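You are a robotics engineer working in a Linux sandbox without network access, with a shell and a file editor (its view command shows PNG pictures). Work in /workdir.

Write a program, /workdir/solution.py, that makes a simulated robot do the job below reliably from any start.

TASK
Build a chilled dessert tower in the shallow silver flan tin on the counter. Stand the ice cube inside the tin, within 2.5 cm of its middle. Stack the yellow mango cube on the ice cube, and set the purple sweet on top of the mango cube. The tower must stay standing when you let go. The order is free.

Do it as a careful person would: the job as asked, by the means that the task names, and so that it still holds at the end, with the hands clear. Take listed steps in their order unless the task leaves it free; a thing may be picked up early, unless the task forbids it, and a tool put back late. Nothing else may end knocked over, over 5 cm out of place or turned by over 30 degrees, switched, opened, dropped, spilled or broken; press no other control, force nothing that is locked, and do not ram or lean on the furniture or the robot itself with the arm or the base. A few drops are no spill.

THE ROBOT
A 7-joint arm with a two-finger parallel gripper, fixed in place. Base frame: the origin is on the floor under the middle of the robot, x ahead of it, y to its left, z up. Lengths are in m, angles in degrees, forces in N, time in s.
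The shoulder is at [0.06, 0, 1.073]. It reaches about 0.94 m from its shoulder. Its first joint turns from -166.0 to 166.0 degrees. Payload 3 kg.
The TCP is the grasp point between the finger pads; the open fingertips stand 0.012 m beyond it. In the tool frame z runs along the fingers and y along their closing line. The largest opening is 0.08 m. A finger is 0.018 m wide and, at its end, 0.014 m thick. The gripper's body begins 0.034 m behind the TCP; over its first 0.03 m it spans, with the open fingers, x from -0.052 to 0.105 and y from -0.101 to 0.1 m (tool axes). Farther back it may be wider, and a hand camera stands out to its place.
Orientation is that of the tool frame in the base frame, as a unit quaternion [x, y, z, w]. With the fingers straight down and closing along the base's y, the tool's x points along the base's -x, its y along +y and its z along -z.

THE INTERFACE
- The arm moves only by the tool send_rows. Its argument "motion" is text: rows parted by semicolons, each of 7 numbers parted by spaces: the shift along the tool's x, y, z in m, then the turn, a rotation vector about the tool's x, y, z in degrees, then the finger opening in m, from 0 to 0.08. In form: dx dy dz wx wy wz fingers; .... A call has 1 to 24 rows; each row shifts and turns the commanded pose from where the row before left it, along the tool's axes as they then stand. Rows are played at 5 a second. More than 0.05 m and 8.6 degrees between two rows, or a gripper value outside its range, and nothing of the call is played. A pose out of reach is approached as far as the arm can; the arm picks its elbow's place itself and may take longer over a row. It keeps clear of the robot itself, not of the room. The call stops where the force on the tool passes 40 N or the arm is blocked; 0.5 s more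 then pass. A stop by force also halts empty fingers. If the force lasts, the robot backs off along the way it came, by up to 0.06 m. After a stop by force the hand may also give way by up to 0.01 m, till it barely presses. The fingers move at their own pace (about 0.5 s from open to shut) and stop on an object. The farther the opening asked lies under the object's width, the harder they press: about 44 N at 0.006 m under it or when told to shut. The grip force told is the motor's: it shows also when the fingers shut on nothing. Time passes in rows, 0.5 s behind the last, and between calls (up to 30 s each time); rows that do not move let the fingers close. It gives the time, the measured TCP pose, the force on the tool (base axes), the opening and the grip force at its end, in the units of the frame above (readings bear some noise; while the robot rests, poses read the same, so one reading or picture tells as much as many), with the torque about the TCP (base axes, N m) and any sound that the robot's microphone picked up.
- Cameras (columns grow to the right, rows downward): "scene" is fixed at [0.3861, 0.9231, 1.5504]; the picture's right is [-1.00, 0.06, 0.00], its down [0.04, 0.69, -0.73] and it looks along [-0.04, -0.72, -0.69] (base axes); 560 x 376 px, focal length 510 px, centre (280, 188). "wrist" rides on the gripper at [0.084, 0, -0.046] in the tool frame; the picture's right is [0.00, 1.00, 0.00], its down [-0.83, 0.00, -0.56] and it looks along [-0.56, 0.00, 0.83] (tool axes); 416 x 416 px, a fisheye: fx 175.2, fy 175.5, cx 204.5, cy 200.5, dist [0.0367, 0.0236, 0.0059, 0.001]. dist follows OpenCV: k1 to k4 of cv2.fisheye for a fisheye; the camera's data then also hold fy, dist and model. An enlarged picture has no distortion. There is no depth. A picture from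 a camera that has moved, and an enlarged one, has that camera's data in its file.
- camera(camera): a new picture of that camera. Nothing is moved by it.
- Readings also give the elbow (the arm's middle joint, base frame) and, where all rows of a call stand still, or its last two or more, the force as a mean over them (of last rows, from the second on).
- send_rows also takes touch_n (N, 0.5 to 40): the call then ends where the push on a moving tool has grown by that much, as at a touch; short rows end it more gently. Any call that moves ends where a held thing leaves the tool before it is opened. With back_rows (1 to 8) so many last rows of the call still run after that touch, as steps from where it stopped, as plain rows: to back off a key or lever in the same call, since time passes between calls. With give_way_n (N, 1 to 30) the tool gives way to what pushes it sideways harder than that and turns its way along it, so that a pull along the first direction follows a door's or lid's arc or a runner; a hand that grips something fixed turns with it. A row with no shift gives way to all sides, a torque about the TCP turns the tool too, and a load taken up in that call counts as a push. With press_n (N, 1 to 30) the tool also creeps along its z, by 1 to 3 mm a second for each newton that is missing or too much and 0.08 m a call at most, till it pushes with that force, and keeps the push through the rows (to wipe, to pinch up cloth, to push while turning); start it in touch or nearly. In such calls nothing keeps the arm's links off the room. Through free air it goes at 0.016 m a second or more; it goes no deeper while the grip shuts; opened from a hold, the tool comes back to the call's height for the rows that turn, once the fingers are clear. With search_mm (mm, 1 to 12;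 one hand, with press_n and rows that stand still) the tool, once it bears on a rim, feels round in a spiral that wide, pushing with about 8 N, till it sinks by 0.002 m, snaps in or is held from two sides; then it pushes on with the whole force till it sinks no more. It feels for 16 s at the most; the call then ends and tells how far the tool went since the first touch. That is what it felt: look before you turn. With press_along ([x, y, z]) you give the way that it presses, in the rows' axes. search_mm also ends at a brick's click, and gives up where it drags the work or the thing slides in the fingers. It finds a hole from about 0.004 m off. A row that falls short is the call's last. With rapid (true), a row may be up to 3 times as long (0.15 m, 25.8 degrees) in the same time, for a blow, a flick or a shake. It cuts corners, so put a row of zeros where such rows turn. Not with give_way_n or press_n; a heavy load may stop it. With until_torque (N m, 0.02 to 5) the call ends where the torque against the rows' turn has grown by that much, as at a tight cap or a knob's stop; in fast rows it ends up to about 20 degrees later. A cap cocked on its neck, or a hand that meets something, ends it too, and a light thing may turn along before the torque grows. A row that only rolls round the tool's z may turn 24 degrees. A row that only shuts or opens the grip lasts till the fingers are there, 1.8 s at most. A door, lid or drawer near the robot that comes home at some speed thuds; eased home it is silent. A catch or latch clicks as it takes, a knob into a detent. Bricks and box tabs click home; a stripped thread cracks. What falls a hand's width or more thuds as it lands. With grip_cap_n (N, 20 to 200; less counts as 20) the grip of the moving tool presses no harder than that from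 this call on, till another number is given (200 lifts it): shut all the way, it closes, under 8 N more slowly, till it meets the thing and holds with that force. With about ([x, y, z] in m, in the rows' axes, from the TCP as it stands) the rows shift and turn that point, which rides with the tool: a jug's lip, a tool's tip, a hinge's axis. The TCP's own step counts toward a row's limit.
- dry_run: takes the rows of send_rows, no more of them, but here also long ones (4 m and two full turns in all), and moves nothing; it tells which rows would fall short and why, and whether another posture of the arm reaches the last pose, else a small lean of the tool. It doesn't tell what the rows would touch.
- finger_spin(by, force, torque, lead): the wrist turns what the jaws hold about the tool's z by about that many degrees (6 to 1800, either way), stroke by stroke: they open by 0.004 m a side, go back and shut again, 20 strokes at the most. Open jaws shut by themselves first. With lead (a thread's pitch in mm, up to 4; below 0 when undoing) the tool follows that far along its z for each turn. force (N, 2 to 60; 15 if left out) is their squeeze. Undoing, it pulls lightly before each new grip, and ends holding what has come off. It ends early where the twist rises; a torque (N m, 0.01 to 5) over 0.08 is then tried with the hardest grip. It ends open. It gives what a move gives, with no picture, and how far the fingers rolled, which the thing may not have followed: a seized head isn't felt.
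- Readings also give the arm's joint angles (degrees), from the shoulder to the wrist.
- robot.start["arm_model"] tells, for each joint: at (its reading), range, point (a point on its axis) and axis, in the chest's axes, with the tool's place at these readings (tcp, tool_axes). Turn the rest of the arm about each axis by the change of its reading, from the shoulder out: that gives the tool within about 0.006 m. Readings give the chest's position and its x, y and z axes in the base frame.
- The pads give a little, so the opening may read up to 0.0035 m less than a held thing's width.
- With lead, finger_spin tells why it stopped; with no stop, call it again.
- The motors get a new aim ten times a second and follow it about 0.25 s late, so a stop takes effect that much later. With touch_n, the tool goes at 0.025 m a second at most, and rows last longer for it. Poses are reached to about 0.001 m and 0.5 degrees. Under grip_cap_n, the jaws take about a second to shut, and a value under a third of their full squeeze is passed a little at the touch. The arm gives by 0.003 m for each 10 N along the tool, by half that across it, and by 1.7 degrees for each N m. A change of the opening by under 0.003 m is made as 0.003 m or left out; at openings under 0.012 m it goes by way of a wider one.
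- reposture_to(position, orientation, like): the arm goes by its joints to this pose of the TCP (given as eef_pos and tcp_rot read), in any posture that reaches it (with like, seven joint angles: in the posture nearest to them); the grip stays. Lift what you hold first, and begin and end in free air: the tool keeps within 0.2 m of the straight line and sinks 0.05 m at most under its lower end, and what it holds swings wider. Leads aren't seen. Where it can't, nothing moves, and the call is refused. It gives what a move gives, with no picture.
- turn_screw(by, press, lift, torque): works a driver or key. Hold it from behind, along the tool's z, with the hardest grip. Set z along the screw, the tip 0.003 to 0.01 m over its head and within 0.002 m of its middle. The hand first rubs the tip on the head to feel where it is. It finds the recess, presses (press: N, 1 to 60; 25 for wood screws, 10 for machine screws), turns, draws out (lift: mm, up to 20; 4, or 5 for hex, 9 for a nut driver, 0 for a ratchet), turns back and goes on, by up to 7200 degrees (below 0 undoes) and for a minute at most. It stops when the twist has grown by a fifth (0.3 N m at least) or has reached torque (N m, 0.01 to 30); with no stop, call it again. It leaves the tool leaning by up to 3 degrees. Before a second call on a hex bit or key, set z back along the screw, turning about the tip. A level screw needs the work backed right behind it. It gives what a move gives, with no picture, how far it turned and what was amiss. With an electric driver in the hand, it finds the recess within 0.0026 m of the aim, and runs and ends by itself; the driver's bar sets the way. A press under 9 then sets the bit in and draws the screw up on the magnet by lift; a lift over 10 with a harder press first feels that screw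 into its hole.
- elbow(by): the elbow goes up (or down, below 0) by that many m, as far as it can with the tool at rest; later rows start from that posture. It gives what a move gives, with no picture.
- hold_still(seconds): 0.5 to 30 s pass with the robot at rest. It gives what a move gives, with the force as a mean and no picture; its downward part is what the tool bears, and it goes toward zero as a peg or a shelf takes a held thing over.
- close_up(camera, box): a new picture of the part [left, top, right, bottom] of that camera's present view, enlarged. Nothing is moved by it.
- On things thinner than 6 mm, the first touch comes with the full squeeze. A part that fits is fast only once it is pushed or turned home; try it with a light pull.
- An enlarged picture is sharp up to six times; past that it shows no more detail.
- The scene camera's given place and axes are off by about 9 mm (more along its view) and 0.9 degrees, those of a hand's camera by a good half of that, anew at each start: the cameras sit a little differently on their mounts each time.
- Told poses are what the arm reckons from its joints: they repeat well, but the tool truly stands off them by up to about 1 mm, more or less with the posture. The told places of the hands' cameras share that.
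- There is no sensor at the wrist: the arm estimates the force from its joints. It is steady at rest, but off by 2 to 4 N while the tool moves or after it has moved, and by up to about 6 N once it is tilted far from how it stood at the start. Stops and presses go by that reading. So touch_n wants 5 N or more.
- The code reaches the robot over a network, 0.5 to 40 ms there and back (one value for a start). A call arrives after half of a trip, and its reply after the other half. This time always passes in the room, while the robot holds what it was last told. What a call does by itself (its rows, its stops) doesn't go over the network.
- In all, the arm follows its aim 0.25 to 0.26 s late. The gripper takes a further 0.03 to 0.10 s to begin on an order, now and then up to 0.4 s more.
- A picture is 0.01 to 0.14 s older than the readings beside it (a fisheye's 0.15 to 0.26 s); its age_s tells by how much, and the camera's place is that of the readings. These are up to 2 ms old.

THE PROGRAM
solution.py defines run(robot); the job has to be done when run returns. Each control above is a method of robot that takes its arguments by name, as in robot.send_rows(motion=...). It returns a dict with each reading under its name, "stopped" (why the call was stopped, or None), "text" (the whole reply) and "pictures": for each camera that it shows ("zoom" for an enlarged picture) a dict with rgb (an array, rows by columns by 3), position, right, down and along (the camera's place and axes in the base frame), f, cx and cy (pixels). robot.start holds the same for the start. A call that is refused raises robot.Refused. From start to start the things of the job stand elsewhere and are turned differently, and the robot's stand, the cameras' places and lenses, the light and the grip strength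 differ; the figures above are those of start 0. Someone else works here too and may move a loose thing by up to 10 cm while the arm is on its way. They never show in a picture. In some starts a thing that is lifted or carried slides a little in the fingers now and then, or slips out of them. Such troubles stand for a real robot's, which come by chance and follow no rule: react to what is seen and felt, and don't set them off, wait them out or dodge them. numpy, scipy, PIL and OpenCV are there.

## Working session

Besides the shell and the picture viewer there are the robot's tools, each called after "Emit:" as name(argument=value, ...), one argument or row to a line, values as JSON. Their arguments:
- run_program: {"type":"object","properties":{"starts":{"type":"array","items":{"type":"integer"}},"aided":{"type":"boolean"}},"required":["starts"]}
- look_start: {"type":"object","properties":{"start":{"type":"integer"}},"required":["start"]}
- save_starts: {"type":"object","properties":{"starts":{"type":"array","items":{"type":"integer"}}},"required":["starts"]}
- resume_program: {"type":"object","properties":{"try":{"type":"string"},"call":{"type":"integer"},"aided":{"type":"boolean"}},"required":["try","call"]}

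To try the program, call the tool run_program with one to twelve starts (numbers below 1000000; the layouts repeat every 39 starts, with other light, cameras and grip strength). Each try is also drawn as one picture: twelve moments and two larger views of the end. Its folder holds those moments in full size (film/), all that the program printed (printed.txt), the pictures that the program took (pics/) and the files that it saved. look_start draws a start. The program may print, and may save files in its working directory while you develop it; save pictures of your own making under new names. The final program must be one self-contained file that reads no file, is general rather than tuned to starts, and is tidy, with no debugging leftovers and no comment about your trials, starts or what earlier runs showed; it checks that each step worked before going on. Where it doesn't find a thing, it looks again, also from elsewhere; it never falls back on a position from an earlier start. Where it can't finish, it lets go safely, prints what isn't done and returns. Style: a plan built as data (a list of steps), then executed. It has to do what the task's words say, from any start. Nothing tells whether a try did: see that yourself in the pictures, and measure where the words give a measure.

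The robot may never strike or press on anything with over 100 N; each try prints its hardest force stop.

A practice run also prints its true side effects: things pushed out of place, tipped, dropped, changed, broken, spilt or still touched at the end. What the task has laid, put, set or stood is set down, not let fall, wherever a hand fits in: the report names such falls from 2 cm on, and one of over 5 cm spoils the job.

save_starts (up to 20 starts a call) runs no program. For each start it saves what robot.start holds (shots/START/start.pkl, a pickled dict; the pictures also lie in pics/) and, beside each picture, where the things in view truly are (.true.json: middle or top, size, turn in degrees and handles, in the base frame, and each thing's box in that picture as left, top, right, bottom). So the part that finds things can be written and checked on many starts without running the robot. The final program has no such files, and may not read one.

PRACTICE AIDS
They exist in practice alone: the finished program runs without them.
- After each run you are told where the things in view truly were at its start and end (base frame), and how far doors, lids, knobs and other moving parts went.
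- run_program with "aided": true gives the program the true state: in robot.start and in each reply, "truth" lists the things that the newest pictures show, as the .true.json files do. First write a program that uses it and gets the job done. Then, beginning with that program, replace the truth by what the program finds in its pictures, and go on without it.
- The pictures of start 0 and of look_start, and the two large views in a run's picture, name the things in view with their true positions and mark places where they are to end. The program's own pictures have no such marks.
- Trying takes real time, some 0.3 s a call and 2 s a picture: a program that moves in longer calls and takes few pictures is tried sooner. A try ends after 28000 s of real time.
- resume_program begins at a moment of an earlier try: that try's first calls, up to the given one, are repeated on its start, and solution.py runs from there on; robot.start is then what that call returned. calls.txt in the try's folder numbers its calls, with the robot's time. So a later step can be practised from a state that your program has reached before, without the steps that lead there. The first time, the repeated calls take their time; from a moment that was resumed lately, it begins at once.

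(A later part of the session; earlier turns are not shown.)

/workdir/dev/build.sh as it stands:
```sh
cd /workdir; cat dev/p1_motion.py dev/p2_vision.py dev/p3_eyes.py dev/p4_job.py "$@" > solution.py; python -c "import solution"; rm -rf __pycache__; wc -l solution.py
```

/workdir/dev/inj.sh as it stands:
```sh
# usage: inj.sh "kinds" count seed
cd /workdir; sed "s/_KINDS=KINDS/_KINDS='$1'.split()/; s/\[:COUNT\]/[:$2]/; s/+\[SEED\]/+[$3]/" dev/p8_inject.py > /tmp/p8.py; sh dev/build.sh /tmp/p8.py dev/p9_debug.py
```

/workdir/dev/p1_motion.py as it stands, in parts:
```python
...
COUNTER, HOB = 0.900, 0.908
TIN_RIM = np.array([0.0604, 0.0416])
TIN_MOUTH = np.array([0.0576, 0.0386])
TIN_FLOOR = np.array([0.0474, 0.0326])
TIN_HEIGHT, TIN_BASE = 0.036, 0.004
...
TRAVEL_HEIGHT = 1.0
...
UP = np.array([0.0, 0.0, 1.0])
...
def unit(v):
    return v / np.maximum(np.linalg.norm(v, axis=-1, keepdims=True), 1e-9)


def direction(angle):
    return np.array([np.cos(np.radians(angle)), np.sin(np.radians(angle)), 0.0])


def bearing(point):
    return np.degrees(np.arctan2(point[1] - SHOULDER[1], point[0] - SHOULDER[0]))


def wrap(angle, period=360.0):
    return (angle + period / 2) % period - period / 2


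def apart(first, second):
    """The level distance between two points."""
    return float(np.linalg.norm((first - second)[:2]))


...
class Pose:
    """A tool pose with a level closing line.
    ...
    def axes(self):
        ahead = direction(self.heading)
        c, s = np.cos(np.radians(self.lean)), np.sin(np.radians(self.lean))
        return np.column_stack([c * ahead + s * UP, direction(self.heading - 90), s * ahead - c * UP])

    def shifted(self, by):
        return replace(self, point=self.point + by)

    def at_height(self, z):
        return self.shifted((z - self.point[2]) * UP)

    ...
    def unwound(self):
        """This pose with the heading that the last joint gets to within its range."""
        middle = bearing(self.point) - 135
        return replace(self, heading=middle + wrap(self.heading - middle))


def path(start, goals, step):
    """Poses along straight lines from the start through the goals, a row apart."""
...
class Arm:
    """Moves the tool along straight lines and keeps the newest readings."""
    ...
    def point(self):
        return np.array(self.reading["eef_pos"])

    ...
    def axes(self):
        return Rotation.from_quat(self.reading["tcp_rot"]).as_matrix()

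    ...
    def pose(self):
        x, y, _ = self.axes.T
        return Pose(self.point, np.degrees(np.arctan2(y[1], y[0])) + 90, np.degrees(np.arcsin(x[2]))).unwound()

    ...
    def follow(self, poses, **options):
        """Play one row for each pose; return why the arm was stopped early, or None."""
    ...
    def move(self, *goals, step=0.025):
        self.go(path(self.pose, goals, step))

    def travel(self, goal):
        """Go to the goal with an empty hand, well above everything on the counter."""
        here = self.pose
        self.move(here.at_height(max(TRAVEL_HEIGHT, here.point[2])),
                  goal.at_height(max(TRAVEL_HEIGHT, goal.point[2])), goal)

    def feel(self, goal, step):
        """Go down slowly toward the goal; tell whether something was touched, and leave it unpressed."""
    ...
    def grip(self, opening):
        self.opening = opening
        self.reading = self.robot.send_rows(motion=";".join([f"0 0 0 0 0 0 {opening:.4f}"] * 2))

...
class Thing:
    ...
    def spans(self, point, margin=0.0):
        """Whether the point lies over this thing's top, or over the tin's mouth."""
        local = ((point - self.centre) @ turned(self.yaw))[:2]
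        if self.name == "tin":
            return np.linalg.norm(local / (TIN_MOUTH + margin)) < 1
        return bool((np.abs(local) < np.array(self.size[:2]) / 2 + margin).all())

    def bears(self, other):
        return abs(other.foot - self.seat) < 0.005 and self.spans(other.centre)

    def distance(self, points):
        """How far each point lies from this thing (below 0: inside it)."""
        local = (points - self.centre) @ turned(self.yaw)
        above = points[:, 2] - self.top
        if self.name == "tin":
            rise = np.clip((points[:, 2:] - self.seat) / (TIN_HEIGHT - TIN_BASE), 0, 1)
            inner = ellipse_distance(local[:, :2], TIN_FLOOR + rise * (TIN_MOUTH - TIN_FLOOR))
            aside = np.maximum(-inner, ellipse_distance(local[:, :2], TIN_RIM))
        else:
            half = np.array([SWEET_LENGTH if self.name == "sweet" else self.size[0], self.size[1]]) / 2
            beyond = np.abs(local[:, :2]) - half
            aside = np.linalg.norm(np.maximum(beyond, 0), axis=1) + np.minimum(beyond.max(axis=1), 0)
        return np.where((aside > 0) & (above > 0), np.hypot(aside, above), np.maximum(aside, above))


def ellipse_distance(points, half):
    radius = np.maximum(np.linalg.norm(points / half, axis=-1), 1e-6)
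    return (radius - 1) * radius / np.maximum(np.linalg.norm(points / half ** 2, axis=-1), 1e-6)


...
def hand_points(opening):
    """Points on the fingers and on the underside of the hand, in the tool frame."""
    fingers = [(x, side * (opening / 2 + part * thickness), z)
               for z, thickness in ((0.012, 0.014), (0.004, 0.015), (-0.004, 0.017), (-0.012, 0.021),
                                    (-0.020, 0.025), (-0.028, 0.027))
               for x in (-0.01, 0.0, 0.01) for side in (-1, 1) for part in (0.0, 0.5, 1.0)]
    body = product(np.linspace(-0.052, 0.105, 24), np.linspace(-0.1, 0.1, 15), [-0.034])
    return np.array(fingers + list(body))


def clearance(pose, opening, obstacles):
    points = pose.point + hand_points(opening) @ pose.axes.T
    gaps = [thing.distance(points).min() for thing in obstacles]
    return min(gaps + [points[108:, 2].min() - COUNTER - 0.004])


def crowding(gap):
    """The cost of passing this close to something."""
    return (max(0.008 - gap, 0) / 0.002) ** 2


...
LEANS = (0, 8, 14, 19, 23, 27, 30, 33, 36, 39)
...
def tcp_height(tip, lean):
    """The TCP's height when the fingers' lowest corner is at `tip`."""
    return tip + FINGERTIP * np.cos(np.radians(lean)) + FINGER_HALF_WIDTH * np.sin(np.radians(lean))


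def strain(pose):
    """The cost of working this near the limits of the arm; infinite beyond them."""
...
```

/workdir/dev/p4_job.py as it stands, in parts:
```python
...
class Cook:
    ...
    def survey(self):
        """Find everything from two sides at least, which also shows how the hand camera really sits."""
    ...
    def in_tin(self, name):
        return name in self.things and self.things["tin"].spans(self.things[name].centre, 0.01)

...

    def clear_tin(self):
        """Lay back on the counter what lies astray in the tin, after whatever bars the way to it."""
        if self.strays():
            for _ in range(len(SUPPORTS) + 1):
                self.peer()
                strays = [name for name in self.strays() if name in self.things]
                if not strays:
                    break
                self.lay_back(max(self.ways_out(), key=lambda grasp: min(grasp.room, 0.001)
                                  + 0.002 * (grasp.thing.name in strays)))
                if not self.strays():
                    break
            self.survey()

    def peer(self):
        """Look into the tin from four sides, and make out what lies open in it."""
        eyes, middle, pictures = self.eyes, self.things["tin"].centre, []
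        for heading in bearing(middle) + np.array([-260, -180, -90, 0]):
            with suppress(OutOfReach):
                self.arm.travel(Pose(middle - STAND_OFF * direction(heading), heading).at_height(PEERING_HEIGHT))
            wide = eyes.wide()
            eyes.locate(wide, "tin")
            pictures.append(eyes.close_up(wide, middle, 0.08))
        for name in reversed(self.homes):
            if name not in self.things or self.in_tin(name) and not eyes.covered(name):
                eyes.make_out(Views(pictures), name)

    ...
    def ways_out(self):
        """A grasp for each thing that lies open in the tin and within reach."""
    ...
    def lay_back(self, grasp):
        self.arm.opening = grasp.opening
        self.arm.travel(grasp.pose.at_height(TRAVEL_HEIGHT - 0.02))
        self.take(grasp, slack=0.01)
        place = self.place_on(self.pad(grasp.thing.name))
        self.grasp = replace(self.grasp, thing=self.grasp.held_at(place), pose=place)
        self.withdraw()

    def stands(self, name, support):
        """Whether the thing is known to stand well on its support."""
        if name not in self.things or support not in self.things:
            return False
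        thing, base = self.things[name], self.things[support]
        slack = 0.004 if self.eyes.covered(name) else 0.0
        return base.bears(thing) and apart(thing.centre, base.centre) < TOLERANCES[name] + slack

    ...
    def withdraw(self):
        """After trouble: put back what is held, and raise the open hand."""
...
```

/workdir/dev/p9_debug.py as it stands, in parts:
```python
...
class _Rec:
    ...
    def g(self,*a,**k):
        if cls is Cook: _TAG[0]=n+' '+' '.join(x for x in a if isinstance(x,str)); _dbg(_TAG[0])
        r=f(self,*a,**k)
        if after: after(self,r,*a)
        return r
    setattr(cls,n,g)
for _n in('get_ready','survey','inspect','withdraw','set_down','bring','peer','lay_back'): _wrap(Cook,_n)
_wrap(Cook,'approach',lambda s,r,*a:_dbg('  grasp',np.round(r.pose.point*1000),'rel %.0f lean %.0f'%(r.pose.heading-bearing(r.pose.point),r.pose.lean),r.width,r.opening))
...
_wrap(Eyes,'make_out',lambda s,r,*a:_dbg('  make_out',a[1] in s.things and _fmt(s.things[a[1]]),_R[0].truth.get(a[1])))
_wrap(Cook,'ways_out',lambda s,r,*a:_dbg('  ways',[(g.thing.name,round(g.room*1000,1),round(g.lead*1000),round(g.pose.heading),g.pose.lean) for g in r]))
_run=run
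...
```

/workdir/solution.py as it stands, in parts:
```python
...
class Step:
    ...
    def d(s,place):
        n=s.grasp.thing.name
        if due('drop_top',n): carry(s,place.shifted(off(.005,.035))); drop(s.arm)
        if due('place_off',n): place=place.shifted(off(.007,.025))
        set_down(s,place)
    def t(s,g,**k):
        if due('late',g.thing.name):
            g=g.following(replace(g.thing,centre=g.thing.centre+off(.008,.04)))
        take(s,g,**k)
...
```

Emit:
run_program(
  starts=[6,13,20,28,31,2,4,7],
  aided=true,
)

```text
start 6: the program ran to its end; ended at 1560 s after 1020 calls; force stops 0; side effects: none; picture: runs/023_start6/film.png
truly, at the start (base frame, m): ice cube middle [0.32, 0.411, 0.913], turned -165.0 degrees; llanera top [0.434, 0.567, 0.904], turned 57.0 degrees; frozen mango chunk middle [0.605, 0.284, 0.91], turned -27.0 degrees; milk sweet middle [0.641, 0.322, 0.906], turned -89.0 degrees; flan mould middle [0.434, 0.567, 0.918], turned 57.0 degrees; calamansi middle [0.571, 0.43, 0.913], turned -135.0 degrees
truly, at the end (base frame, m): ice cube middle [0.421, 0.581, 0.917], turned 145.0 degrees; llanera top [0.427, 0.574, 0.904], turned 59.0 degrees; frozen mango chunk middle [0.604, 0.285, 0.91], turned -27.0 degrees; milk sweet middle [0.405, 0.559, 0.921], turned 12.0 degrees; flan mould middle [0.427, 0.574, 0.918], turned 59.0 degrees; calamansi middle [0.571, 0.43, 0.913], turned -135.0 degrees; middle hob right knob middle [0.119, 0.828, 0.917], turned to 0.0 degrees (shut 0.0, open 160.0)
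truly, parts that move: far hob left knob turns from 0 (shut) to 160 (open) degrees: 0 at the start, 0 to 0 on the way, 0 at the end; middle hob right knob turns from 0 (shut) to 160 (open) degrees: 0 at the start, 0 to 0 on the way, 0 at the end; middle hob left knob turns from 0 (shut) to 160 (open) degrees: 0 at the start, 0 to 0 on the way, 0 at the end
inject [('drop_top', 'ice'), ('drop_top', 'sweet')]
Trouble: a move was stopped (injected drop).
Trouble: a move was stopped (injected drop).
Trouble: the fingers do not get down around the sweet.
Trouble: the fingers do not get down around the ice.
Trouble: the fingers do not get down around the ice.
Trouble: the fingers do not get down around the ice.
Trouble: the fingers do not get down around the ice.
Trouble: the fingers do not get down around the ice.
Not done: setting the mango on the ice; setting the sweet on the mango
t 1559.8 calls 1020

start 13: the program ran to its end; ended at 1521 s after 1034 calls; force stops 0; side effects: none; picture: runs/023_start13/film.png
truly, at the start (base frame, m): ice cube middle [0.346, 0.337, 0.913], turned -60.0 degrees; llanera top [0.369, 0.43, 0.904], turned -54.0 degrees; frozen mango chunk middle [0.465, 0.354, 0.91], turned 72.0 degrees; milk sweet middle [0.313, 0.37, 0.906], turned -149.0 degrees; flan mould middle [0.369, 0.43, 0.918], turned -54.0 degrees; calamansi middle [0.539, 0.398, 0.913], turned -135.0 degrees
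truly, at the end (base frame, m): ice cube middle [0.347, 0.337, 0.913], turned -151.0 degrees; llanera top [0.364, 0.445, 0.904], turned -55.0 degrees; frozen mango chunk middle [0.466, 0.354, 0.91], turned 73.0 degrees; milk sweet middle [0.343, 0.472, 0.914], turned -143.0 degrees; flan mould middle [0.364, 0.445, 0.918], turned -55.0 degrees; calamansi middle [0.539, 0.398, 0.913], turned -135.0 degrees; middle hob right knob middle [0.084, 0.793, 0.917], turned to 0.0 degrees (shut 0.0, open 160.0)
truly, parts that move: middle hob right knob turns from 0 (shut) to 160 (open) degrees: 0 at the start, 0 to 0 on the way, 0 at the end; middle hob left knob turns from 0 (shut) to 160 (open) degrees: 0 at the start, 0 to 0 on the way, 0 at the end; far hob left knob turns from 0 (shut) to 160 (open) degrees: 0 at the start, 0 to 0 on the way, 0 at the end
inject [('place_off', 'sweet'), ('place_off', 'ice')]
Trouble: the ice does not stand well on the tin.
Trouble: the sweet does not stand well on the mango.
Trouble: the fingers do not get down around the sweet.
Trouble: the fingers do not get down around the sweet.
Trouble: the fingers do not get down around the sweet.
Trouble: the fingers do not get down around the sweet.
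Trouble: the fingers do not get down around the sweet.
Trouble: the fingers do not get down around the sweet.
Not done: setting the ice on the tin; setting the mango on the ice; setting the sweet on the mango
t 1521.3 calls 1034

start 20: the program ran to its end; ended at 674 s after 488 calls; force stops 0; side effects: none; picture: runs/023_start20/film.png
truly, at the start (base frame, m): ice cube middle [0.479, 0.513, 0.913], turned -6.0 degrees; llanera top [0.61, 0.37, 0.904], turned -71.0 degrees; frozen mango chunk middle [0.799, 0.351, 0.91], turned -24.0 degrees; milk sweet middle [0.698, 0.279, 0.906], turned 21.0 degrees
truly, at the end (base frame, m): ice cube middle [0.48, 0.514, 0.913], turned -97.0 degrees; llanera top [0.613, 0.37, 0.904], turned -70.0 degrees; frozen mango chunk middle [0.798, 0.349, 0.914], turned -113.0 degrees; milk sweet middle [0.622, 0.346, 0.91], turned 22.0 degrees; flan mould middle [0.613, 0.37, 0.918], turned -70.0 degrees; calamansi middle [0.664, 0.552, 0.913], turned -135.0 degrees
truly, parts that move: middle hob right knob turns from 0 (shut) to 160 (open) degrees: 0 at the start, 0 to 0 on the way, 0 at the end; far hob left knob turns from 0 (shut) to 160 (open) degrees: 0 at the start, 0 to 0 on the way, 0 at the end
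inject [('drop_near', 'mango'), ('place_off', 'sweet')]
Trouble: a move was stopped (injected drop).
Trouble: the sweet does not stand well on the mango.
Trouble: the fingers do not get down around the sweet.
Trouble: the fingers do not get down around the sweet.
Trouble: the fingers do not get down around the sweet.
Trouble: the fingers do not get down around the sweet.
Trouble: the fingers do not get down around the sweet.
Trouble: the fingers do not get down around the sweet.
Not done: setting the ice on the tin; setting the mango on the ice; setting the sweet on the mango
t 674.2 calls 488

start 28: the program ran to its end; ended at 590 s after 412 calls; force stops 0; side effects: none; picture: runs/023_start28/film.png
truly, at the start (base frame, m): ice cube middle [0.373, 0.443, 0.913], turned 171.0 degrees; llanera top [0.709, 0.494, 0.904], turned 100.0 degrees; frozen mango chunk middle [0.651, 0.61, 0.91], turned -180.0 degrees; milk sweet middle [0.44, 0.485, 0.906], turned -126.0 degrees; calamansi middle [0.607, 0.539, 0.913], turned -135.0 degrees
truly, at the end (base frame, m): ice cube middle [0.709, 0.485, 0.917], turned 10.0 degrees; llanera top [0.708, 0.486, 0.904], turned 99.0 degrees; frozen mango chunk middle [0.708, 0.485, 0.942], turned -171.0 degrees; milk sweet middle [0.708, 0.484, 0.96], turned 9.0 degrees; flan mould middle [0.708, 0.486, 0.918], turned 99.0 degrees; calamansi middle [0.607, 0.539, 0.913], turned -135.0 degrees
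truly, parts that move: middle hob right knob turns from 0 (shut) to 160 (open) degrees: 0 at the start, 0 to 0 on the way, 0 at the end; middle hob left knob turns from 0 (shut) to 160 (open) degrees: 0 at the start, 0 to 0 on the way, 0 at the end
inject [('place_off', 'sweet'), ('place_off', 'mango')]
Trouble: the mango does not stand well on the ice.
Trouble: the sweet does not stand well on the mango.
Done: the tower stands in the tin.
t 589.4 calls 412

start 31: the program ran to its end; ended at 675 s after 510 calls; force stops 0; side effects: none; picture: runs/023_start31/film.png
truly, at the start (base frame, m): ice cube middle [0.487, 0.411, 0.913], turned 20.0 degrees; llanera top [0.369, 0.447, 0.904], turned -41.0 degrees; frozen mango chunk middle [0.788, 0.447, 0.91], turned -171.0 degrees; milk sweet middle [0.679, 0.308, 0.906], turned 105.0 degrees; flan mould middle [0.369, 0.447, 0.918], turned -41.0 degrees; calamansi middle [0.6, 0.617, 0.913], turned -135.0 degrees
truly, at the end (base frame, m): ice cube middle [0.487, 0.411, 0.913], turned -70.0 degrees; llanera top [0.349, 0.467, 0.904], turned -33.0 degrees; frozen mango chunk middle [0.327, 0.479, 0.914], turned -125.0 degrees; milk sweet middle [0.679, 0.308, 0.906], turned 105.0 degrees; flan mould middle [0.349, 0.467, 0.918], turned -33.0 degrees; calamansi middle [0.6, 0.617, 0.913], turned -135.0 degrees
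truly, parts that move: far hob left knob turns from 0 (shut) to 160 (open) degrees: 0 at the start, 0 to 0 on the way, 0 at the end; middle hob right knob turns from 0 (shut) to 160 (open) degrees: 0 at the start, 0 to 0 on the way, 0 at the end
inject [('drop_top', 'mango'), ('place_off', 'ice')]
Trouble: the ice does not stand well on the tin.
Trouble: a move was stopped (injected drop).
Trouble: the grip on the mango has the wrong width.
Trouble: the grip on the mango has the wrong width.
Trouble: the grip on the mango has the wrong width.
Trouble: the grip on the mango has the wrong width.
Trouble: the grip on the mango has the wrong width.
Trouble: the grip on the mango has the wrong width.
Not done: setting the ice on the tin; setting the mango on the ice; setting the sweet on the mango
t 674.9 calls 510

start 2: the program ran to its end; ended at 751 s after 493 calls; force stops 0; side effects: none; picture: runs/023_start2/film.png
truly, at the start (base frame, m): ice cube middle [0.125, 0.444, 0.913], turned 171.0 degrees; llanera top [0.086, 0.745, 0.904], turned 91.0 degrees; frozen mango chunk middle [0.374, 0.365, 0.91], turned 32.0 degrees; milk sweet middle [0.401, 0.42, 0.906], turned -147.0 degrees; far hob left knob middle [0.762, 0.47, 0.917], turned to 0.0 degrees (shut 0.0, open 160.0)
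truly, at the end (base frame, m): ice cube middle [0.085, 0.729, 0.917], turned -178.0 degrees; llanera top [0.083, 0.73, 0.904], turned 91.0 degrees; frozen mango chunk middle [0.084, 0.729, 0.94], turned -88.0 degrees; milk sweet middle [0.084, 0.731, 0.96], turned 92.0 degrees; flan mould middle [0.083, 0.73, 0.918], turned 91.0 degrees; calamansi middle [0.25, 0.682, 0.913], turned -90.0 degrees
truly, parts that move: far hob left knob turns from 0 (shut) to 160 (open) degrees: 0 at the start, 0 to 0 on the way, 0 at the end; far hob right knob turns from 0 (shut) to 160 (open) degrees: 0 at the start, 0 to 0 on the way, 0 at the end
inject [('drop_near', 'mango'), ('place_off', 'sweet')]
Trouble: a move was stopped (injected drop).
Trouble: the sweet does not stand well on the mango.
Done: the tower stands in the tin.
t 751.1 calls 493

start 4: the program ran to its end; ended at 1088 s after 777 calls; force stops 0; side effects: none; picture: runs/023_start4/film.png
truly, at the start (base frame, m): ice cube middle [0.01, 0.813, 0.913], turned 162.0 degrees; llanera top [0.157, 0.659, 0.904], turned -180.0 degrees; frozen mango chunk middle [0.161, 0.568, 0.91], turned -137.0 degrees; milk sweet middle [0.044, 0.553, 0.906], turned -6.0 degrees; flan mould middle [0.157, 0.659, 0.918], turned -180.0 degrees
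truly, at the end (base frame, m): ice cube middle [0.009, 0.812, 0.915], turned 163.0 degrees; llanera top [0.158, 0.657, 0.904], turned 180.0 degrees; frozen mango chunk middle [0.189, 0.652, 0.916], turned -101.0 degrees; milk sweet middle [0.044, 0.553, 0.906], turned -6.0 degrees; flan mould middle [0.158, 0.657, 0.918], turned 180.0 degrees; calamansi middle [0.11, 0.86, 0.913], turned -90.0 degrees
truly, parts that move: far hob left knob turns from 0 (shut) to 160 (open) degrees: 0 at the start, 0 to 0 on the way, 0 at the end
inject [('drop_top', 'mango'), ('drop_top', 'ice')]
Trouble: a move was stopped (injected drop).
Trouble: a move was stopped (injected drop).
Trouble: the fingers do not get down around the mango.
Trouble: the fingers do not get down around the mango.
Trouble: the fingers do not get down around the mango.
Trouble: the fingers do not get down around the mango.
Trouble: the fingers do not get down around the mango.
Trouble: the fingers do not get down around the mango.
Not done: setting the ice on the tin; setting the mango on the ice; setting the sweet on the mango
t 1088.5 calls 777

start 7: the program ran to its end; ended at 1483 s after 980 calls; force stops 0; side effects: none; picture: runs/023_start7/film.png
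truly, at the start (base frame, m): ice cube middle [0.462, 0.646, 0.913], turned 9.0 degrees; llanera top [0.462, 0.499, 0.904], turned -6.0 degrees; frozen mango chunk middle [0.554, 0.195, 0.91], turned -47.0 degrees; milk sweet middle [0.291, 0.398, 0.906], turned 74.0 degrees; flan mould middle [0.462, 0.499, 0.918], turned -6.0 degrees; calamansi middle [0.604, 0.541, 0.913], turned -135.0 degrees
truly, at the end (base frame, m): ice cube middle [0.466, 0.486, 0.917], turned -5.0 degrees; llanera top [0.462, 0.499, 0.904], turned -6.0 degrees; frozen mango chunk middle [0.555, 0.193, 0.91], turned -138.0 degrees; milk sweet middle [0.494, 0.495, 0.916], turned 86.0 degrees; flan mould middle [0.462, 0.499, 0.918], turned -6.0 degrees; calamansi middle [0.604, 0.541, 0.913], turned -135.0 degrees
truly, parts that move: middle hob right knob turns from 0 (shut) to 160 (open) degrees: 0 at the start, 0 to 0 on the way, 0 at the end; far hob left knob turns from 0 (shut) to 160 (open) degrees: 0 at the start, 0 to 0 on the way, 0 at the end; middle hob left knob turns from 0 (shut) to 160 (open) degrees: 0 at the start, 0 to 0 on the way, 0 at the end
inject [('place_off', 'sweet'), ('place_off', 'ice')]
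Trouble: the sweet does not stand well on the mango.
Trouble: the fingers do not get down around the ice.
Trouble: the fingers do not get down around the ice.
Trouble: the fingers do not get down around the ice.
Trouble: the fingers do not get down around the ice.
Trouble: the fingers do not get down around the ice.
Trouble: the fingers do not get down around the ice.
Trouble: the fingers do not get down around the ice.
Not done: setting the mango on the ice; setting the sweet on the mango
t 1482.9 calls 980
```

```bash
cd /workdir && for s in 20 4 7 31 6 13; do echo == $s; grep -E 'ways|lay_back|feel|width' runs/023_start$s/dbg.txt | tail -7 | cut -c1-150; done; tail -3 runs/023_start20/calls.txt | cut -c1-200; grep -n 'ways' runs/023_start{20,4,7}/dbg.txt | cut -c1-150 | head -30
```

```text
== 20
 643.3 #469 ways_out 
 643.3 #469   ways [('sweet', np.float64(-4.5), 0, 21, 0)]
 643.3 #469 lay_back 
 656.3 #472   feel True [ 0.2  0.  29.4] [1.3, 0.7, 1.7]
 660.2 #476   feel True [ 0.2  0.  29.5] [1.4, 1.4, 1.3]
 663.2 #479   feel True [-0.3  0.2 29.4] [1.0, 0.1, 2.5]
 668.4 #484   feel True [ 0.1  0.3 29.3] [-0.3, 1.9, 2.6]
== 4
1057.9 #757 ways_out 
1057.9 #757   ways [('mango', np.float64(-2.9), 0, -11, 0)]
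1057.9 #757 lay_back 
1070.0 #761   feel True [ 0.7 -0.1 23.8] [1.2, 0.5, 3.2]
1074.0 #765   feel True [-0.5  0.3 23. ] [1.1, -0.9, 2.8]
1078.1 #769   feel True [-0.4  0.2 23.7] [-0.8, -0.1, 3.2]
1081.5 #772   feel True [ 0.5  0.1 23.1] [1.8, -0.9, 2.7]
== 7
1446.8 #960 ways_out 
1446.8 #960   ways [('ice', np.float64(-0.9), 0, -5, 0), ('sweet', np.float64(-5.5), 8, -93, 0)]
1446.8 #960 lay_back 
1464.1 #964   feel True [ 0.3 -0.2 21.4] [-1.5, 0.8, -0.4]
1468.5 #968   feel True [ 0.3  0.2 21.3] [0.2, 0.7, 1.6]
1473.4 #973   feel True [ 0.2 -0.6 21.8] [-1.6, 2.1, 1.8]
1477.0 #976   feel True [-0.1 -0.4 21.1] [-1.0, 0.9, 1.1]
== 31
 643.8 #490 ways_out 
 643.8 #490   ways [('mango', np.float64(-2.4), 0, 54, 23)]
 643.8 #490 lay_back 
 653.9 #493   feel True [ 1.   0.2 24.6] [-0.5, 1.0, 1.0]
 658.2 #497   feel True [-0.1  0.5 24.3] [-2.3, 1.2, 1.5]
 661.6 #500   feel True [-0.5  0.5 20.8] [-0.1, 1.1, -0.6]
 667.5 #505   feel True [-0.1  0.8 12.6] [-0.9, 1.2, 2.2]
== 6
1525.4 #1000 ways_out 
1525.4 #1000   ways [('ice', np.float64(-0.2), 0, 54, 0), ('sweet', np.float64(-8.4), -8, -204, 23)]
1525.4 #1000 lay_back 
1541.5 #1004   feel True [-0.   0.6 18.2] [0.9, -0.7, 2.3]
1546.5 #1009   feel True [ 0.2  0.6 18.1] [0.7, 0.3, 3.3]
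1550.5 #1013   feel True [ 0.2  0.4 18.5] [-0.2, 0.3, 1.2]
1553.9 #1016   feel True [ 0.1  0.5 18.2] [0.8, -0.7, 2.2]
== 13
1490.3 #1016 ways_out 
1490.3 #1016   ways [('sweet', np.float64(-2.6), 4, 36, 0)]
1490.3 #1016 lay_back 
1505.0 #1020   feel True [-0.4  0.4 18.5] [-0.7, 1.7, 0.9]
1508.9 #1024   feel True [-0.   0.5 18.4] [-2.3, -0.2, 1.1]
1513.1 #1028   feel True [-0.6  0.8 18.2] [-2.3, 1.0, 2.1]
1516.2 #1031   feel True [ 0.4  0.1 18.4] [-1.8, 0.4, 1.0]
486 672.2 s send_rows
487 673.1 s send_rows
488 674.2 s send_rows
runs/023_start20/dbg.txt:126: 199.1 #157 ways_out 
runs/023_start20/dbg.txt:127: 199.1 #157   ways [('mango', np.float64(17.5), 0, 20, 14), ('sweet', np.float64(-10.2), 4, 21, 0)]
runs/023_start20/dbg.txt:141: 260.5 #192 ways_out 
runs/023_start20/dbg.txt:142: 260.5 #192   ways [('ice', np.float64(1.2), 0, 20, 0), ('sweet', np.float64(-10.4), 4, 21, 0)]
runs/023_start20/dbg.txt:156: 325.6 #233 ways_out 
runs/023_start20/dbg.txt:157: 325.6 #233   ways [('sweet', np.float64(-4.1), 0, 21, 0)]
runs/023_start20/dbg.txt:184: 392.3 #283 ways_out 
runs/023_start20/dbg.txt:185: 392.3 #283   ways [('sweet', np.float64(-4.0), 0, 21, 0)]
runs/023_start20/dbg.txt:210: 455.3 #329 ways_out 
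runs/023_start20/dbg.txt:211: 455.3 #329   ways [('sweet', np.float64(-4.1), 0, 20, 0)]
runs/023_start20/dbg.txt:236: 519.7 #377 ways_out 
runs/023_start20/dbg.txt:237: 519.7 #377   ways [('sweet', np.float64(-4.0), 0, 21, 0)]
runs/023_start20/dbg.txt:262: 579.2 #422 ways_out 
runs/023_start20/dbg.txt:263: 579.2 #422   ways [('sweet', np.float64(-4.1), 0, 22, 0)]
runs/023_start20/dbg.txt:288: 643.3 #469 ways_out 
runs/023_start20/dbg.txt:289: 643.3 #469   ways [('sweet', np.float64(-4.5), 0, 21, 0)]
runs/023_start4/dbg.txt:371: 256.4 #191 ways_out 
runs/023_start4/dbg.txt:372: 256.4 #191   ways [('ice', np.float64(0.3), 8, -9, 8), ('mango', np.float64(-2.6), 0, -189, 8)]
runs/023_start4/dbg.txt:385: 314.7 #224 ways_out 
runs/023_start4/dbg.txt:386: 314.7 #224   ways [('mango', np.float64(-3.1), 0, -190, 8)]
runs/023_start4/dbg.txt:589: 488.9 #345 ways_out 
runs/023_start4/dbg.txt:590: 488.9 #345   ways [('mango', np.float64(-3.0), 0, -190, 8)]
runs/023_start4/dbg.txt:826: 658.4 #461 ways_out 
runs/023_start4/dbg.txt:827: 658.4 #461   ways [('mango', np.float64(-3.3), 0, -191, 8)]
runs/023_start4/dbg.txt:980: 782.2 #549 ways_out 
runs/023_start4/dbg.txt:981: 782.2 #549   ways [('mango', np.float64(-2.7), 0, -10, 0)]
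runs/023_start4/dbg.txt:1202: 942.2 #664 ways_out 
runs/023_start4/dbg.txt:1203: 942.2 #664   ways [('mango', np.float64(-2.6), 0, -11, 0)]
runs/023_start4/dbg.txt:1375:1057.9 #757 ways_out 
runs/023_start4/dbg.txt:1376:1057.9 #757   ways [('mango', np.float64(-2.9), 0, -11, 0)]
```

```bash
cd /workdir && cat > /tmp/drag.py <<'E'

def run(robot):
    arm=Arm(robot)
    def truth():
        r=robot.camera(camera='scene'); r2=robot.camera(camera='wrist')
        return {t['name']:t for t in r['truth']+r2['truth']}
    T=truth(); tin=np.array(T['flan mould']['centre'])
    for n in ('milk sweet','frozen mango chunk','ice cube'):
        if n not in T: continue
        c=np.array(T[n]['centre'])
        if .012<apart(c,tin)<.06:
            top=T[n]['foot_top_z'][1]; d=(tin-c)*[1,1,0]
            head=min((np.degrees(np.arctan2(d[1],d[0]))+k for k in (0,180)),key=lambda h:abs(wrap(h-bearing(c))))
            arm.grip(0.0)
            p=Pose(c+.004*unit(d),head).at_height(top+.012)
            arm.travel(p.at_height(.97))
            print(n,'before',np.round(1000*d),'touch',arm.feel(p.shifted(-.008*UP),.002),arm.point[2]-p.point[2],arm.reading['wrist_force'])
            here=arm.pose.shifted(-.0007*UP)
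            print(arm.follow(path(arm.pose,[here,here.shifted(.8*d)],.002)),arm.reading['wrist_force'])
            arm.move(arm.pose.at_height(1.05))
            T2=truth(); print('after',np.round(1000*(np.array(T2['flan mould']['centre'])-T2[n]['centre'])),'tin moved',np.round(1000*(np.array(T2['flan mould']['centre'])-tin)),T2[n])
            break
E
cat dev/p1_motion.py /tmp/drag.py > solution.py; tail -1 runs/023_start4/calls.txt; tail -1 runs/023_start13/calls.txt;  tail -1 runs/023_start31/calls.txt
```

```text
777 1088.5 s send_rows
1034 1521.3 s send_rows
510 674.9 s send_rows
```

Emit:
resume_program(
  try="023_start20",
  call=233,
  aided=true,
)

```text
start 20: the program ran to its end; ended at 349 s after 12 calls; force stops 0; side effects: none; picture: runs/024_start20/film.png
truly, at the start (base frame, m): ice cube middle [0.479, 0.513, 0.913], turned -6.0 degrees; llanera top [0.61, 0.37, 0.904], turned -71.0 degrees; frozen mango chunk middle [0.799, 0.351, 0.91], turned -24.0 degrees; milk sweet middle [0.698, 0.279, 0.906], turned 21.0 degrees
truly, at the end (base frame, m): ice cube middle [0.48, 0.514, 0.913], turned -97.0 degrees; llanera top [0.611, 0.37, 0.904], turned -70.0 degrees; frozen mango chunk middle [0.798, 0.349, 0.914], turned -113.0 degrees; milk sweet middle [0.612, 0.364, 0.91], turned 21.0 degrees; flan mould middle [0.611, 0.37, 0.918], turned -70.0 degrees; calamansi middle [0.664, 0.552, 0.913], turned -135.0 degrees
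truly, parts that move: far hob left knob turns from 0 (shut) to 160 (open) degrees: 0 at the start, 0 to 0 on the way, 0 at the end
milk sweet before [-9. 25.  0.] touch True 0.0 [-0.5, 0.7, 2.5]
None [0.6, -0.6, 4.5]
after [-1.  6.  8.] tin moved [0. 0. 0.] {'name': 'milk sweet', 'centre': [0.612, 0.364, 0.91], 'size': [0.034, 0.02, 0.013], 'yaw': 21.0, 'tilt': 0, 'foot_top_z': [0.904, 0.917]}
```

Emit:
resume_program(
  try="023_start4",
  call=224,
  aided=true,
)

```text
start 4: the program ran to its end; ended at 330 s after 9 calls; force stops 0; side effects: none; picture: runs/025_start4/film.png
truly, at the start (base frame, m): ice cube middle [0.01, 0.813, 0.913], turned 162.0 degrees; llanera top [0.157, 0.659, 0.904], turned -180.0 degrees; frozen mango chunk middle [0.161, 0.568, 0.91], turned -137.0 degrees; milk sweet middle [0.044, 0.553, 0.906], turned -6.0 degrees; flan mould middle [0.157, 0.659, 0.918], turned -180.0 degrees
truly, at the end (base frame, m): ice cube middle [0.009, 0.812, 0.915], turned 163.0 degrees; llanera top [0.156, 0.656, 0.904], turned -179.0 degrees; frozen mango chunk middle [0.163, 0.655, 0.916], turned -100.0 degrees; milk sweet middle [0.044, 0.553, 0.906], turned -6.0 degrees; flan mould middle [0.156, 0.656, 0.918], turned -179.0 degrees; calamansi middle [0.11, 0.86, 0.913], turned -90.0 degrees
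truly, parts that move: far hob left knob turns from 0 (shut) to 160 (open) degrees: 0 at the start, 0 to 0 on the way, 0 at the end
frozen mango chunk before [-32.   4.   0.] touch True 0.00039999999999995595 [-0.5, -1.2, 3.9]
None [2.8, -1.7, 5.0]
after [-7.  1.  2.] tin moved [-1.  0.  0.] {'name': 'frozen mango chunk', 'centre': [0.163, 0.655, 0.916], 'size': [0.028, 0.024, 0.02], 'yaw': -100.0, 'tilt': 90, 'foot_top_z': [0.904, 0.928]}
```

```bash
cd /workdir && cat dev/t_plan.py; sh dev/build.sh >/dev/null; python dev/t_plan.py > /tmp/plan_before.txt; python - <<'E'
def sub(path,old,new):
    s=open(path).read(); assert s.count(old)==1,(path,old,s.count(old)); open(path,'w').write(s.replace(old,new))
M='dev/p1_motion.py'; P='dev/p4_job.py'
sub(M,'''    def distance(self, points):
        """How far each point lies from this thing (below 0: inside it)."""''','''    def distance(self, points, within=False):
        """How far each point lies from this thing (below 0: in it), or from the wall when `within` the tin."""''')
sub(M,'''        if self.name == "tin":
            rise = np.clip((points[:, 2:] - self.seat) / (TIN_HEIGHT - TIN_BASE), 0, 1)
            inner = ellipse_distance(local[:, :2], TIN_FLOOR + rise * (TIN_MOUTH - TIN_FLOOR))
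            aside = np.maximum(-inner, ellipse_distance(local[:, :2], TIN_RIM))
        else:''','''        if self.name == "tin" and within:
            rise = np.clip((points[:, 2:] - self.seat) / (TIN_HEIGHT - TIN_BASE), 0, 1)
            aside = -ellipse_distance(local[:, :2], TIN_FLOOR + rise * (TIN_MOUTH - TIN_FLOOR))
        elif self.name == "tin":
            aside = ellipse_distance(local[:, :2], TIN_RIM)
        else:''')
sub(M,'''    return np.array(fingers + list(body))''','''    return np.array(fingers), np.array(list(body))''')
sub(M,'''    points = pose.point + hand_points(opening) @ pose.axes.T
    gaps = [thing.distance(points).min() for thing in obstacles]
    return min(gaps + [points[108:, 2].min() - COUNTER - 0.004])''','''    fingers, body = (pose.point + points @ pose.axes.T for points in hand_points(opening))
    gaps = [min(thing.distance(fingers, thing.spans(pose.point)).min(), thing.distance(body).min())
            for thing in obstacles]
    return min(gaps + [body[:, 2].min() - COUNTER - 0.004])''')
s=open(P).read()
a=s.index('    def clear_tin(self):'); b=s.index('    def peer(self')
s=s[:a]+'''    def clear_tin(self):
        """Lay back on the counter what lies astray in the tin, after whatever bars the way to it."""
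        if not self.strays():
            return
        for _ in range(8):
            self.peer()
            strays = [name for name in self.strays() if name in self.things]
            if not strays:
                break
            grasp = max(self.ways_out(), key=lambda way: min(way.room, 0.003) + 0.001 * (way.thing.name in strays))
            if grasp.room > 0.001:
                self.lay_back(grasp)
            else:
                self.drag(grasp.thing)
            if not self.strays():
                break
        self.survey()

'''+s[b:]
s=s.replace('''    def stands(self, name''','''    def drag(self, thing):
        """Slide a wedged thing onto the tin's long axis with the shut fingertips, away from what else is in it."""
        arm, tin, others = self.arm, self.things["tin"], self.eyes.others(thing.name)
        rest = [other.centre for other in others if other is not tin and self.in_tin(other.name)]
        goal = max((tin.centre + shift * direction(tin.yaw) for shift in (0.0, -0.012, 0.012)),
                   key=lambda spot: sum(apart(spot, centre) for centre in rest))
        way = (goal - thing.centre) * [1, 1, 0]
        poses = [Pose(thing.centre + 0.004 * unit(way), heading, lean).at_height(tcp_height(thing.top, lean)).unwound()
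                 for heading, lean in product(range(0, 360, 15), LEANS)]
        pose = min(poses, key=lambda pose: strain(pose) + strain(pose.shifted(way)) + pose.lean / 8
                   + crowding(clearance(pose, 0.0, others)))
        arm.opening = 0.0
        arm.travel(pose.at_height(TRAVEL_HEIGHT - 0.02))
        if arm.feel(pose.shifted(-0.006 * UP), 0.002) and arm.point[2] < pose.point[2] + 0.012:
            pressed = arm.pose.shifted(-0.0007 * UP)
            arm.follow(path(arm.pose, [pressed, pressed.shifted(way)], 0.002), touch_n=12)
        self.withdraw()

    def stands(self, name''',1)
open(P,'w').write(s)
sub('dev/p9_debug.py',"'peer','lay_back')","'peer','lay_back','drag')")
sub('dev/p9_debug.py',"round(g.room*1000,1)","float(round(g.room*1000,1))")
E
sh dev/build.sh; python dev/t_plan.py > /tmp/plan_after.txt; diff /tmp/plan_before.txt /tmp/plan_after.txt | cut -c1-220; tail -5 /tmp/plan_after.txt | cut -c1-220
```

```text
exec(open('dev/lib.py').read())
import pickle
rng=np.random.default_rng(0)
L={}
for k in range(39):
    T={}
    for c in('wrist','scene'): T.update(things_of(json.load(open(f'shots/{k}/pics/000_{c}.true.json'))['things']))
    L[k]=T
for d in glob.glob('runs/00[5-7]*'):
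    for tag,kind,p,T,rd in shots(d):
        if tag.startswith('hover'): L[int(d.split('start')[1])%39]={**T,**L[int(d.split('start')[1])%39]}; break
pickle.dump({k:{n:(t.centre,t.yaw) for n,t in T.items()} for k,T in L.items()},open('dev/layouts.pkl','wb'))
for k,T0 in L.items():
    if not set(T0)>={'ice','tin','mango','sweet'}: print(k,'incomplete',list(T0)); continue
    fails=0
    for rep in range(3):
        T={n:replace(t,centre=t.centre+(rep>0)*rng.normal(0,.001,3)*[1,1,0]) for n,t in T0.items()}; o=[];h=-140+bearing(T['ice'].centre);t0=time.time()
        try:
          for n,s in(('ice','tin'),('mango','ice'),('sweet','mango')):
            g=choose_grasp(T[n],T[s],[v for q,v in T.items() if q!=n],h); del T[n]
            T[s]=replace(T[s],centre=T[s].centre+(rep>0)*.0015*direction(bearing(T[s].centre)))
            c,p=cheapest(places(g,T[s],list(T.values()),g.pose.heading))
            if p is None: raise Trouble('place '+n)
            o.append('%s L%d gap%.0f c%.0f/%.0f'%(n[0],g.pose.lean,1000*(g.opening-g.width),1000*min(clearance(g.pose,g.opening,T.values()),.03),1000*min(clearance(p,g.width+RELEASE_GAP,[T['tin']]),.03)))
            T[n]=g.held_at(p); h=p.heading
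        except Trouble as e: fails+=1; o.append(str(e))
        if rep==0: line=' | '.join(o)+' %.1fs'%(time.time()-t0)
    print(k,'r%.2f'%apart(T0['tin'].centre,SHOULDER),line,'FAILS %d'%fails if fails else '')
1239 solution.py
5,10c5,10
< 4 r0.67 i L8 gap12 c30/13 | m L0 gap12 c13/8 | s L0 gap12 c12/19 0.2s 
< 5 r0.82 i L14 gap12 c17/9 | m L14 gap12 c30/15 | s L14 gap12 c30/27 0.4s 
< 6 r0.68 i L0 gap12 c30/13 | m L0 gap12 c13/20 | s L0 gap12 c30/19 0.2s 
< 7 r0.64 i L0 gap12 c19/13 | m L0 gap12 c30/20 | s L0 gap12 c30/28 0.2s 
< 8 r0.85 i L19 gap12 c25/10 | m L19 gap12 c15/19 | s L19 gap12 c27/30 0.5s 
< 9 r0.59 i L0 gap12 c19/13 | m L0 gap12 c14/20 | s L0 gap12 c24/28 0.3s 
---
> 4 r0.67 i L8 gap12 c30/13 | m L0 gap12 c13/8 | s L0 gap12 c12/19 0.4s 
> 5 r0.82 i L14 gap12 c17/9 | m L14 gap12 c30/15 | s L14 gap12 c30/27 0.6s 
> 6 r0.68 i L0 gap12 c30/13 | m L0 gap12 c13/20 | s L0 gap12 c30/19 0.3s 
> 7 r0.64 i L0 gap12 c19/13 | m L0 gap12 c30/20 | s L0 gap12 c30/28 0.3s 
> 8 r0.85 i L19 gap12 c25/10 | m L19 gap12 c15/19 | s L19 gap12 c27/30 0.4s 
> 9 r0.59 i L0 gap12 c19/13 | m L0 gap12 c14/20 | s L0 gap12 c24/28 0.2s 
12,14c12,14
< 11 r0.66 i L0 gap12 c30/13 | m L0 gap12 c14/8 | s L0 gap12 c30/28 0.2s 
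< 12 r0.83 i L19 gap12 c8/10 | m L14 gap12 c30/7 | s L14 gap12 c30/19 1.0s 
< 13 r0.53 i L0 gap12 c9/13 | m L0 gap12 c14/21 | s L0 gap12 c12/28 0.2s 
---
> 11 r0.66 i L0 gap12 c30/13 | m L0 gap12 c14/8 | s L0 gap12 c30/28 0.3s 
> 12 r0.83 i L19 gap12 c7/10 | m L14 gap12 c30/7 | s L14 gap12 c30/19 1.1s 
> 13 r0.53 i L0 gap12 c9/13 | m L0 gap12 c14/21 | s L0 gap12 c12/28 0.4s 
16,20c16,20
< 15 r0.62 i L0 gap12 c30/13 | m L14 gap12 c14/18 | s L0 gap12 c30/28 0.3s 
< 16 r0.57 i L0 gap12 c30/13 | m L0 gap12 c30/21 | s L0 gap12 c30/19 0.3s 
< 17 r0.57 i L0 gap12 c30/13 | m L8 gap12 c23/19 | s L0 gap12 c29/28 0.3s 
< 18 r0.71 i L0 gap12 c30/13 | m L0 gap12 c26/21 | s L0 gap12 c30/19 0.3s 
< 19 r0.60 i L0 gap12 c30/13 | m L0 gap12 c30/20 | s L0 gap12 c12/19 0.3s 
---
> 15 r0.62 i L0 gap12 c30/13 | m L14 gap12 c14/18 | s L0 gap12 c30/28 0.2s 
> 16 r0.57 i L0 gap12 c30/13 | m L0 gap12 c30/21 | s L0 gap12 c30/19 0.2s 
> 17 r0.57 i L0 gap12 c30/13 | m L8 gap12 c23/19 | s L0 gap12 c29/28 0.2s 
> 18 r0.71 i L0 gap12 c30/13 | m L0 gap12 c26/21 | s L0 gap12 c30/19 0.2s 
> 19 r0.60 i L0 gap12 c30/13 | m L0 gap12 c30/20 | s L0 gap12 c12/19 0.2s 
22c22
< 21 r0.79 i L0 gap12 c13/13 | m L0 gap12 c30/21 | s L0 gap12 c12/28 0.3s 
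---
> 21 r0.79 i L0 gap12 c13/13 | m L0 gap12 c30/21 | s L0 gap12 c12/28 0.2s 
24,34c24,34
< 23 r0.45 i L0 gap12 c23/13 | m L0 gap12 c30/21 | s L8 gap12 c7/29 0.2s 
< 24 r0.84 i L14 gap12 c30/11 | m L33 gap12 c15/19 | s L14 gap12 c30/29 0.3s 
< 25 r0.80 i L8 gap12 c24/13 | m L8 gap12 c30/19 | s L8 gap12 c30/29 0.2s 
< 26 r0.66 i L0 gap12 c30/13 | m L0 gap12 c25/21 | s L0 gap12 c30/28 0.3s 
< 27 r0.49 i L0 gap12 c30/13 | m L0 gap12 c24/20 | s L19 gap12 c20/30 0.4s 
< 28 r0.82 i L8 gap12 c23/13 | m L23 gap12 c8/20 | s L8 gap12 c30/29 0.2s 
< 29 r0.61 i L0 gap12 c14/13 | m L0 gap12 c30/20 | s L0 gap12 c14/19 0.2s 
< 30 r0.41 i L0 gap12 c30/13 | m L0 gap12 c19/21 | s L0 gap12 c22/28 0.2s 
< 31 r0.54 i L0 gap12 c19/13 | m L19 gap12 c29/19 | s L0 gap12 c30/19 0.3s 
< 32 r0.77 i L0 gap12 c30/13 | m L8 gap12 c30/19 | s L0 gap12 c30/19 0.3s 
< 33 r0.61 i L0 gap12 c19/13 | m L8 gap12 c30/8 | s L0 gap12 c30/19 0.3s 
---
> 23 r0.45 i L0 gap12 c23/13 | m L0 gap12 c30/21 | s L8 gap12 c7/29 0.3s 
> 24 r0.84 i L14 gap12 c30/11 | m L33 gap12 c15/19 | s L14 gap12 c30/29 0.4s 
> 25 r0.80 i L8 gap12 c24/13 | m L8 gap12 c30/19 | s L8 gap12 c30/29 0.4s 
> 26 r0.66 i L0 gap12 c30/13 | m L0 gap12 c25/21 | s L0 gap12 c30/28 0.2s 
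> 27 r0.49 i L0 gap12 c30/13 | m L0 gap12 c24/20 | s L19 gap12 c20/30 0.3s 
> 28 r0.82 i L8 gap12 c23/13 | m L23 gap12 c8/20 | s L8 gap12 c30/29 0.4s 
> 29 r0.61 i L0 gap12 c14/13 | m L0 gap12 c30/20 | s L0 gap12 c14/19 0.3s 
> 30 r0.41 i L0 gap12 c30/13 | m L0 gap12 c19/21 | s L0 gap12 c22/28 0.3s 
> 31 r0.54 i L0 gap12 c19/13 | m L19 gap12 c29/19 | s L0 gap12 c30/19 0.2s 
> 32 r0.77 i L0 gap12 c30/13 | m L8 gap12 c30/19 | s L0 gap12 c30/19 0.2s 
> 33 r0.61 i L0 gap12 c19/13 | m L8 gap12 c30/8 | s L0 gap12 c30/19 0.2s 
37,38c37,38
< 36 r0.63 i L0 gap12 c30/13 | m L0 gap12 c14/20 | s L23 gap12 c5/30 0.3s 
< 37 r0.90 i L36 gap12 c21/7 | m L36 gap12 c12/16 | s L36 gap12 c10/30 1.3s 
---
> 36 r0.63 i L0 gap12 c30/13 | m L0 gap12 c14/20 | s L23 gap12 c5/30 0.4s 
> 37 r0.90 i L36 gap12 c21/7 | m L36 gap12 c12/16 | s L36 gap12 c10/30 1.1s 
34 r0.55 i L0 gap12 c25/13 | m L0 gap12 c30/21 | s L0 gap12 c30/28 0.2s 
35 r0.50 i L0 gap12 c19/13 | m L0 gap12 c14/21 | s L0 gap12 c30/28 0.3s 
36 r0.63 i L0 gap12 c30/13 | m L0 gap12 c14/20 | s L23 gap12 c5/30 0.4s 
37 r0.90 i L36 gap12 c21/7 | m L36 gap12 c12/16 | s L36 gap12 c10/30 1.1s 
38 r0.53 i L14 gap12 c24/11 | m L0 gap12 c25/20 | s L0 gap12 c30/19 0.3s 
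```

```bash
cd /workdir && sh dev/inj.sh "drop_near drop_top place_off" 2 1
```

```text
1324 solution.py
```

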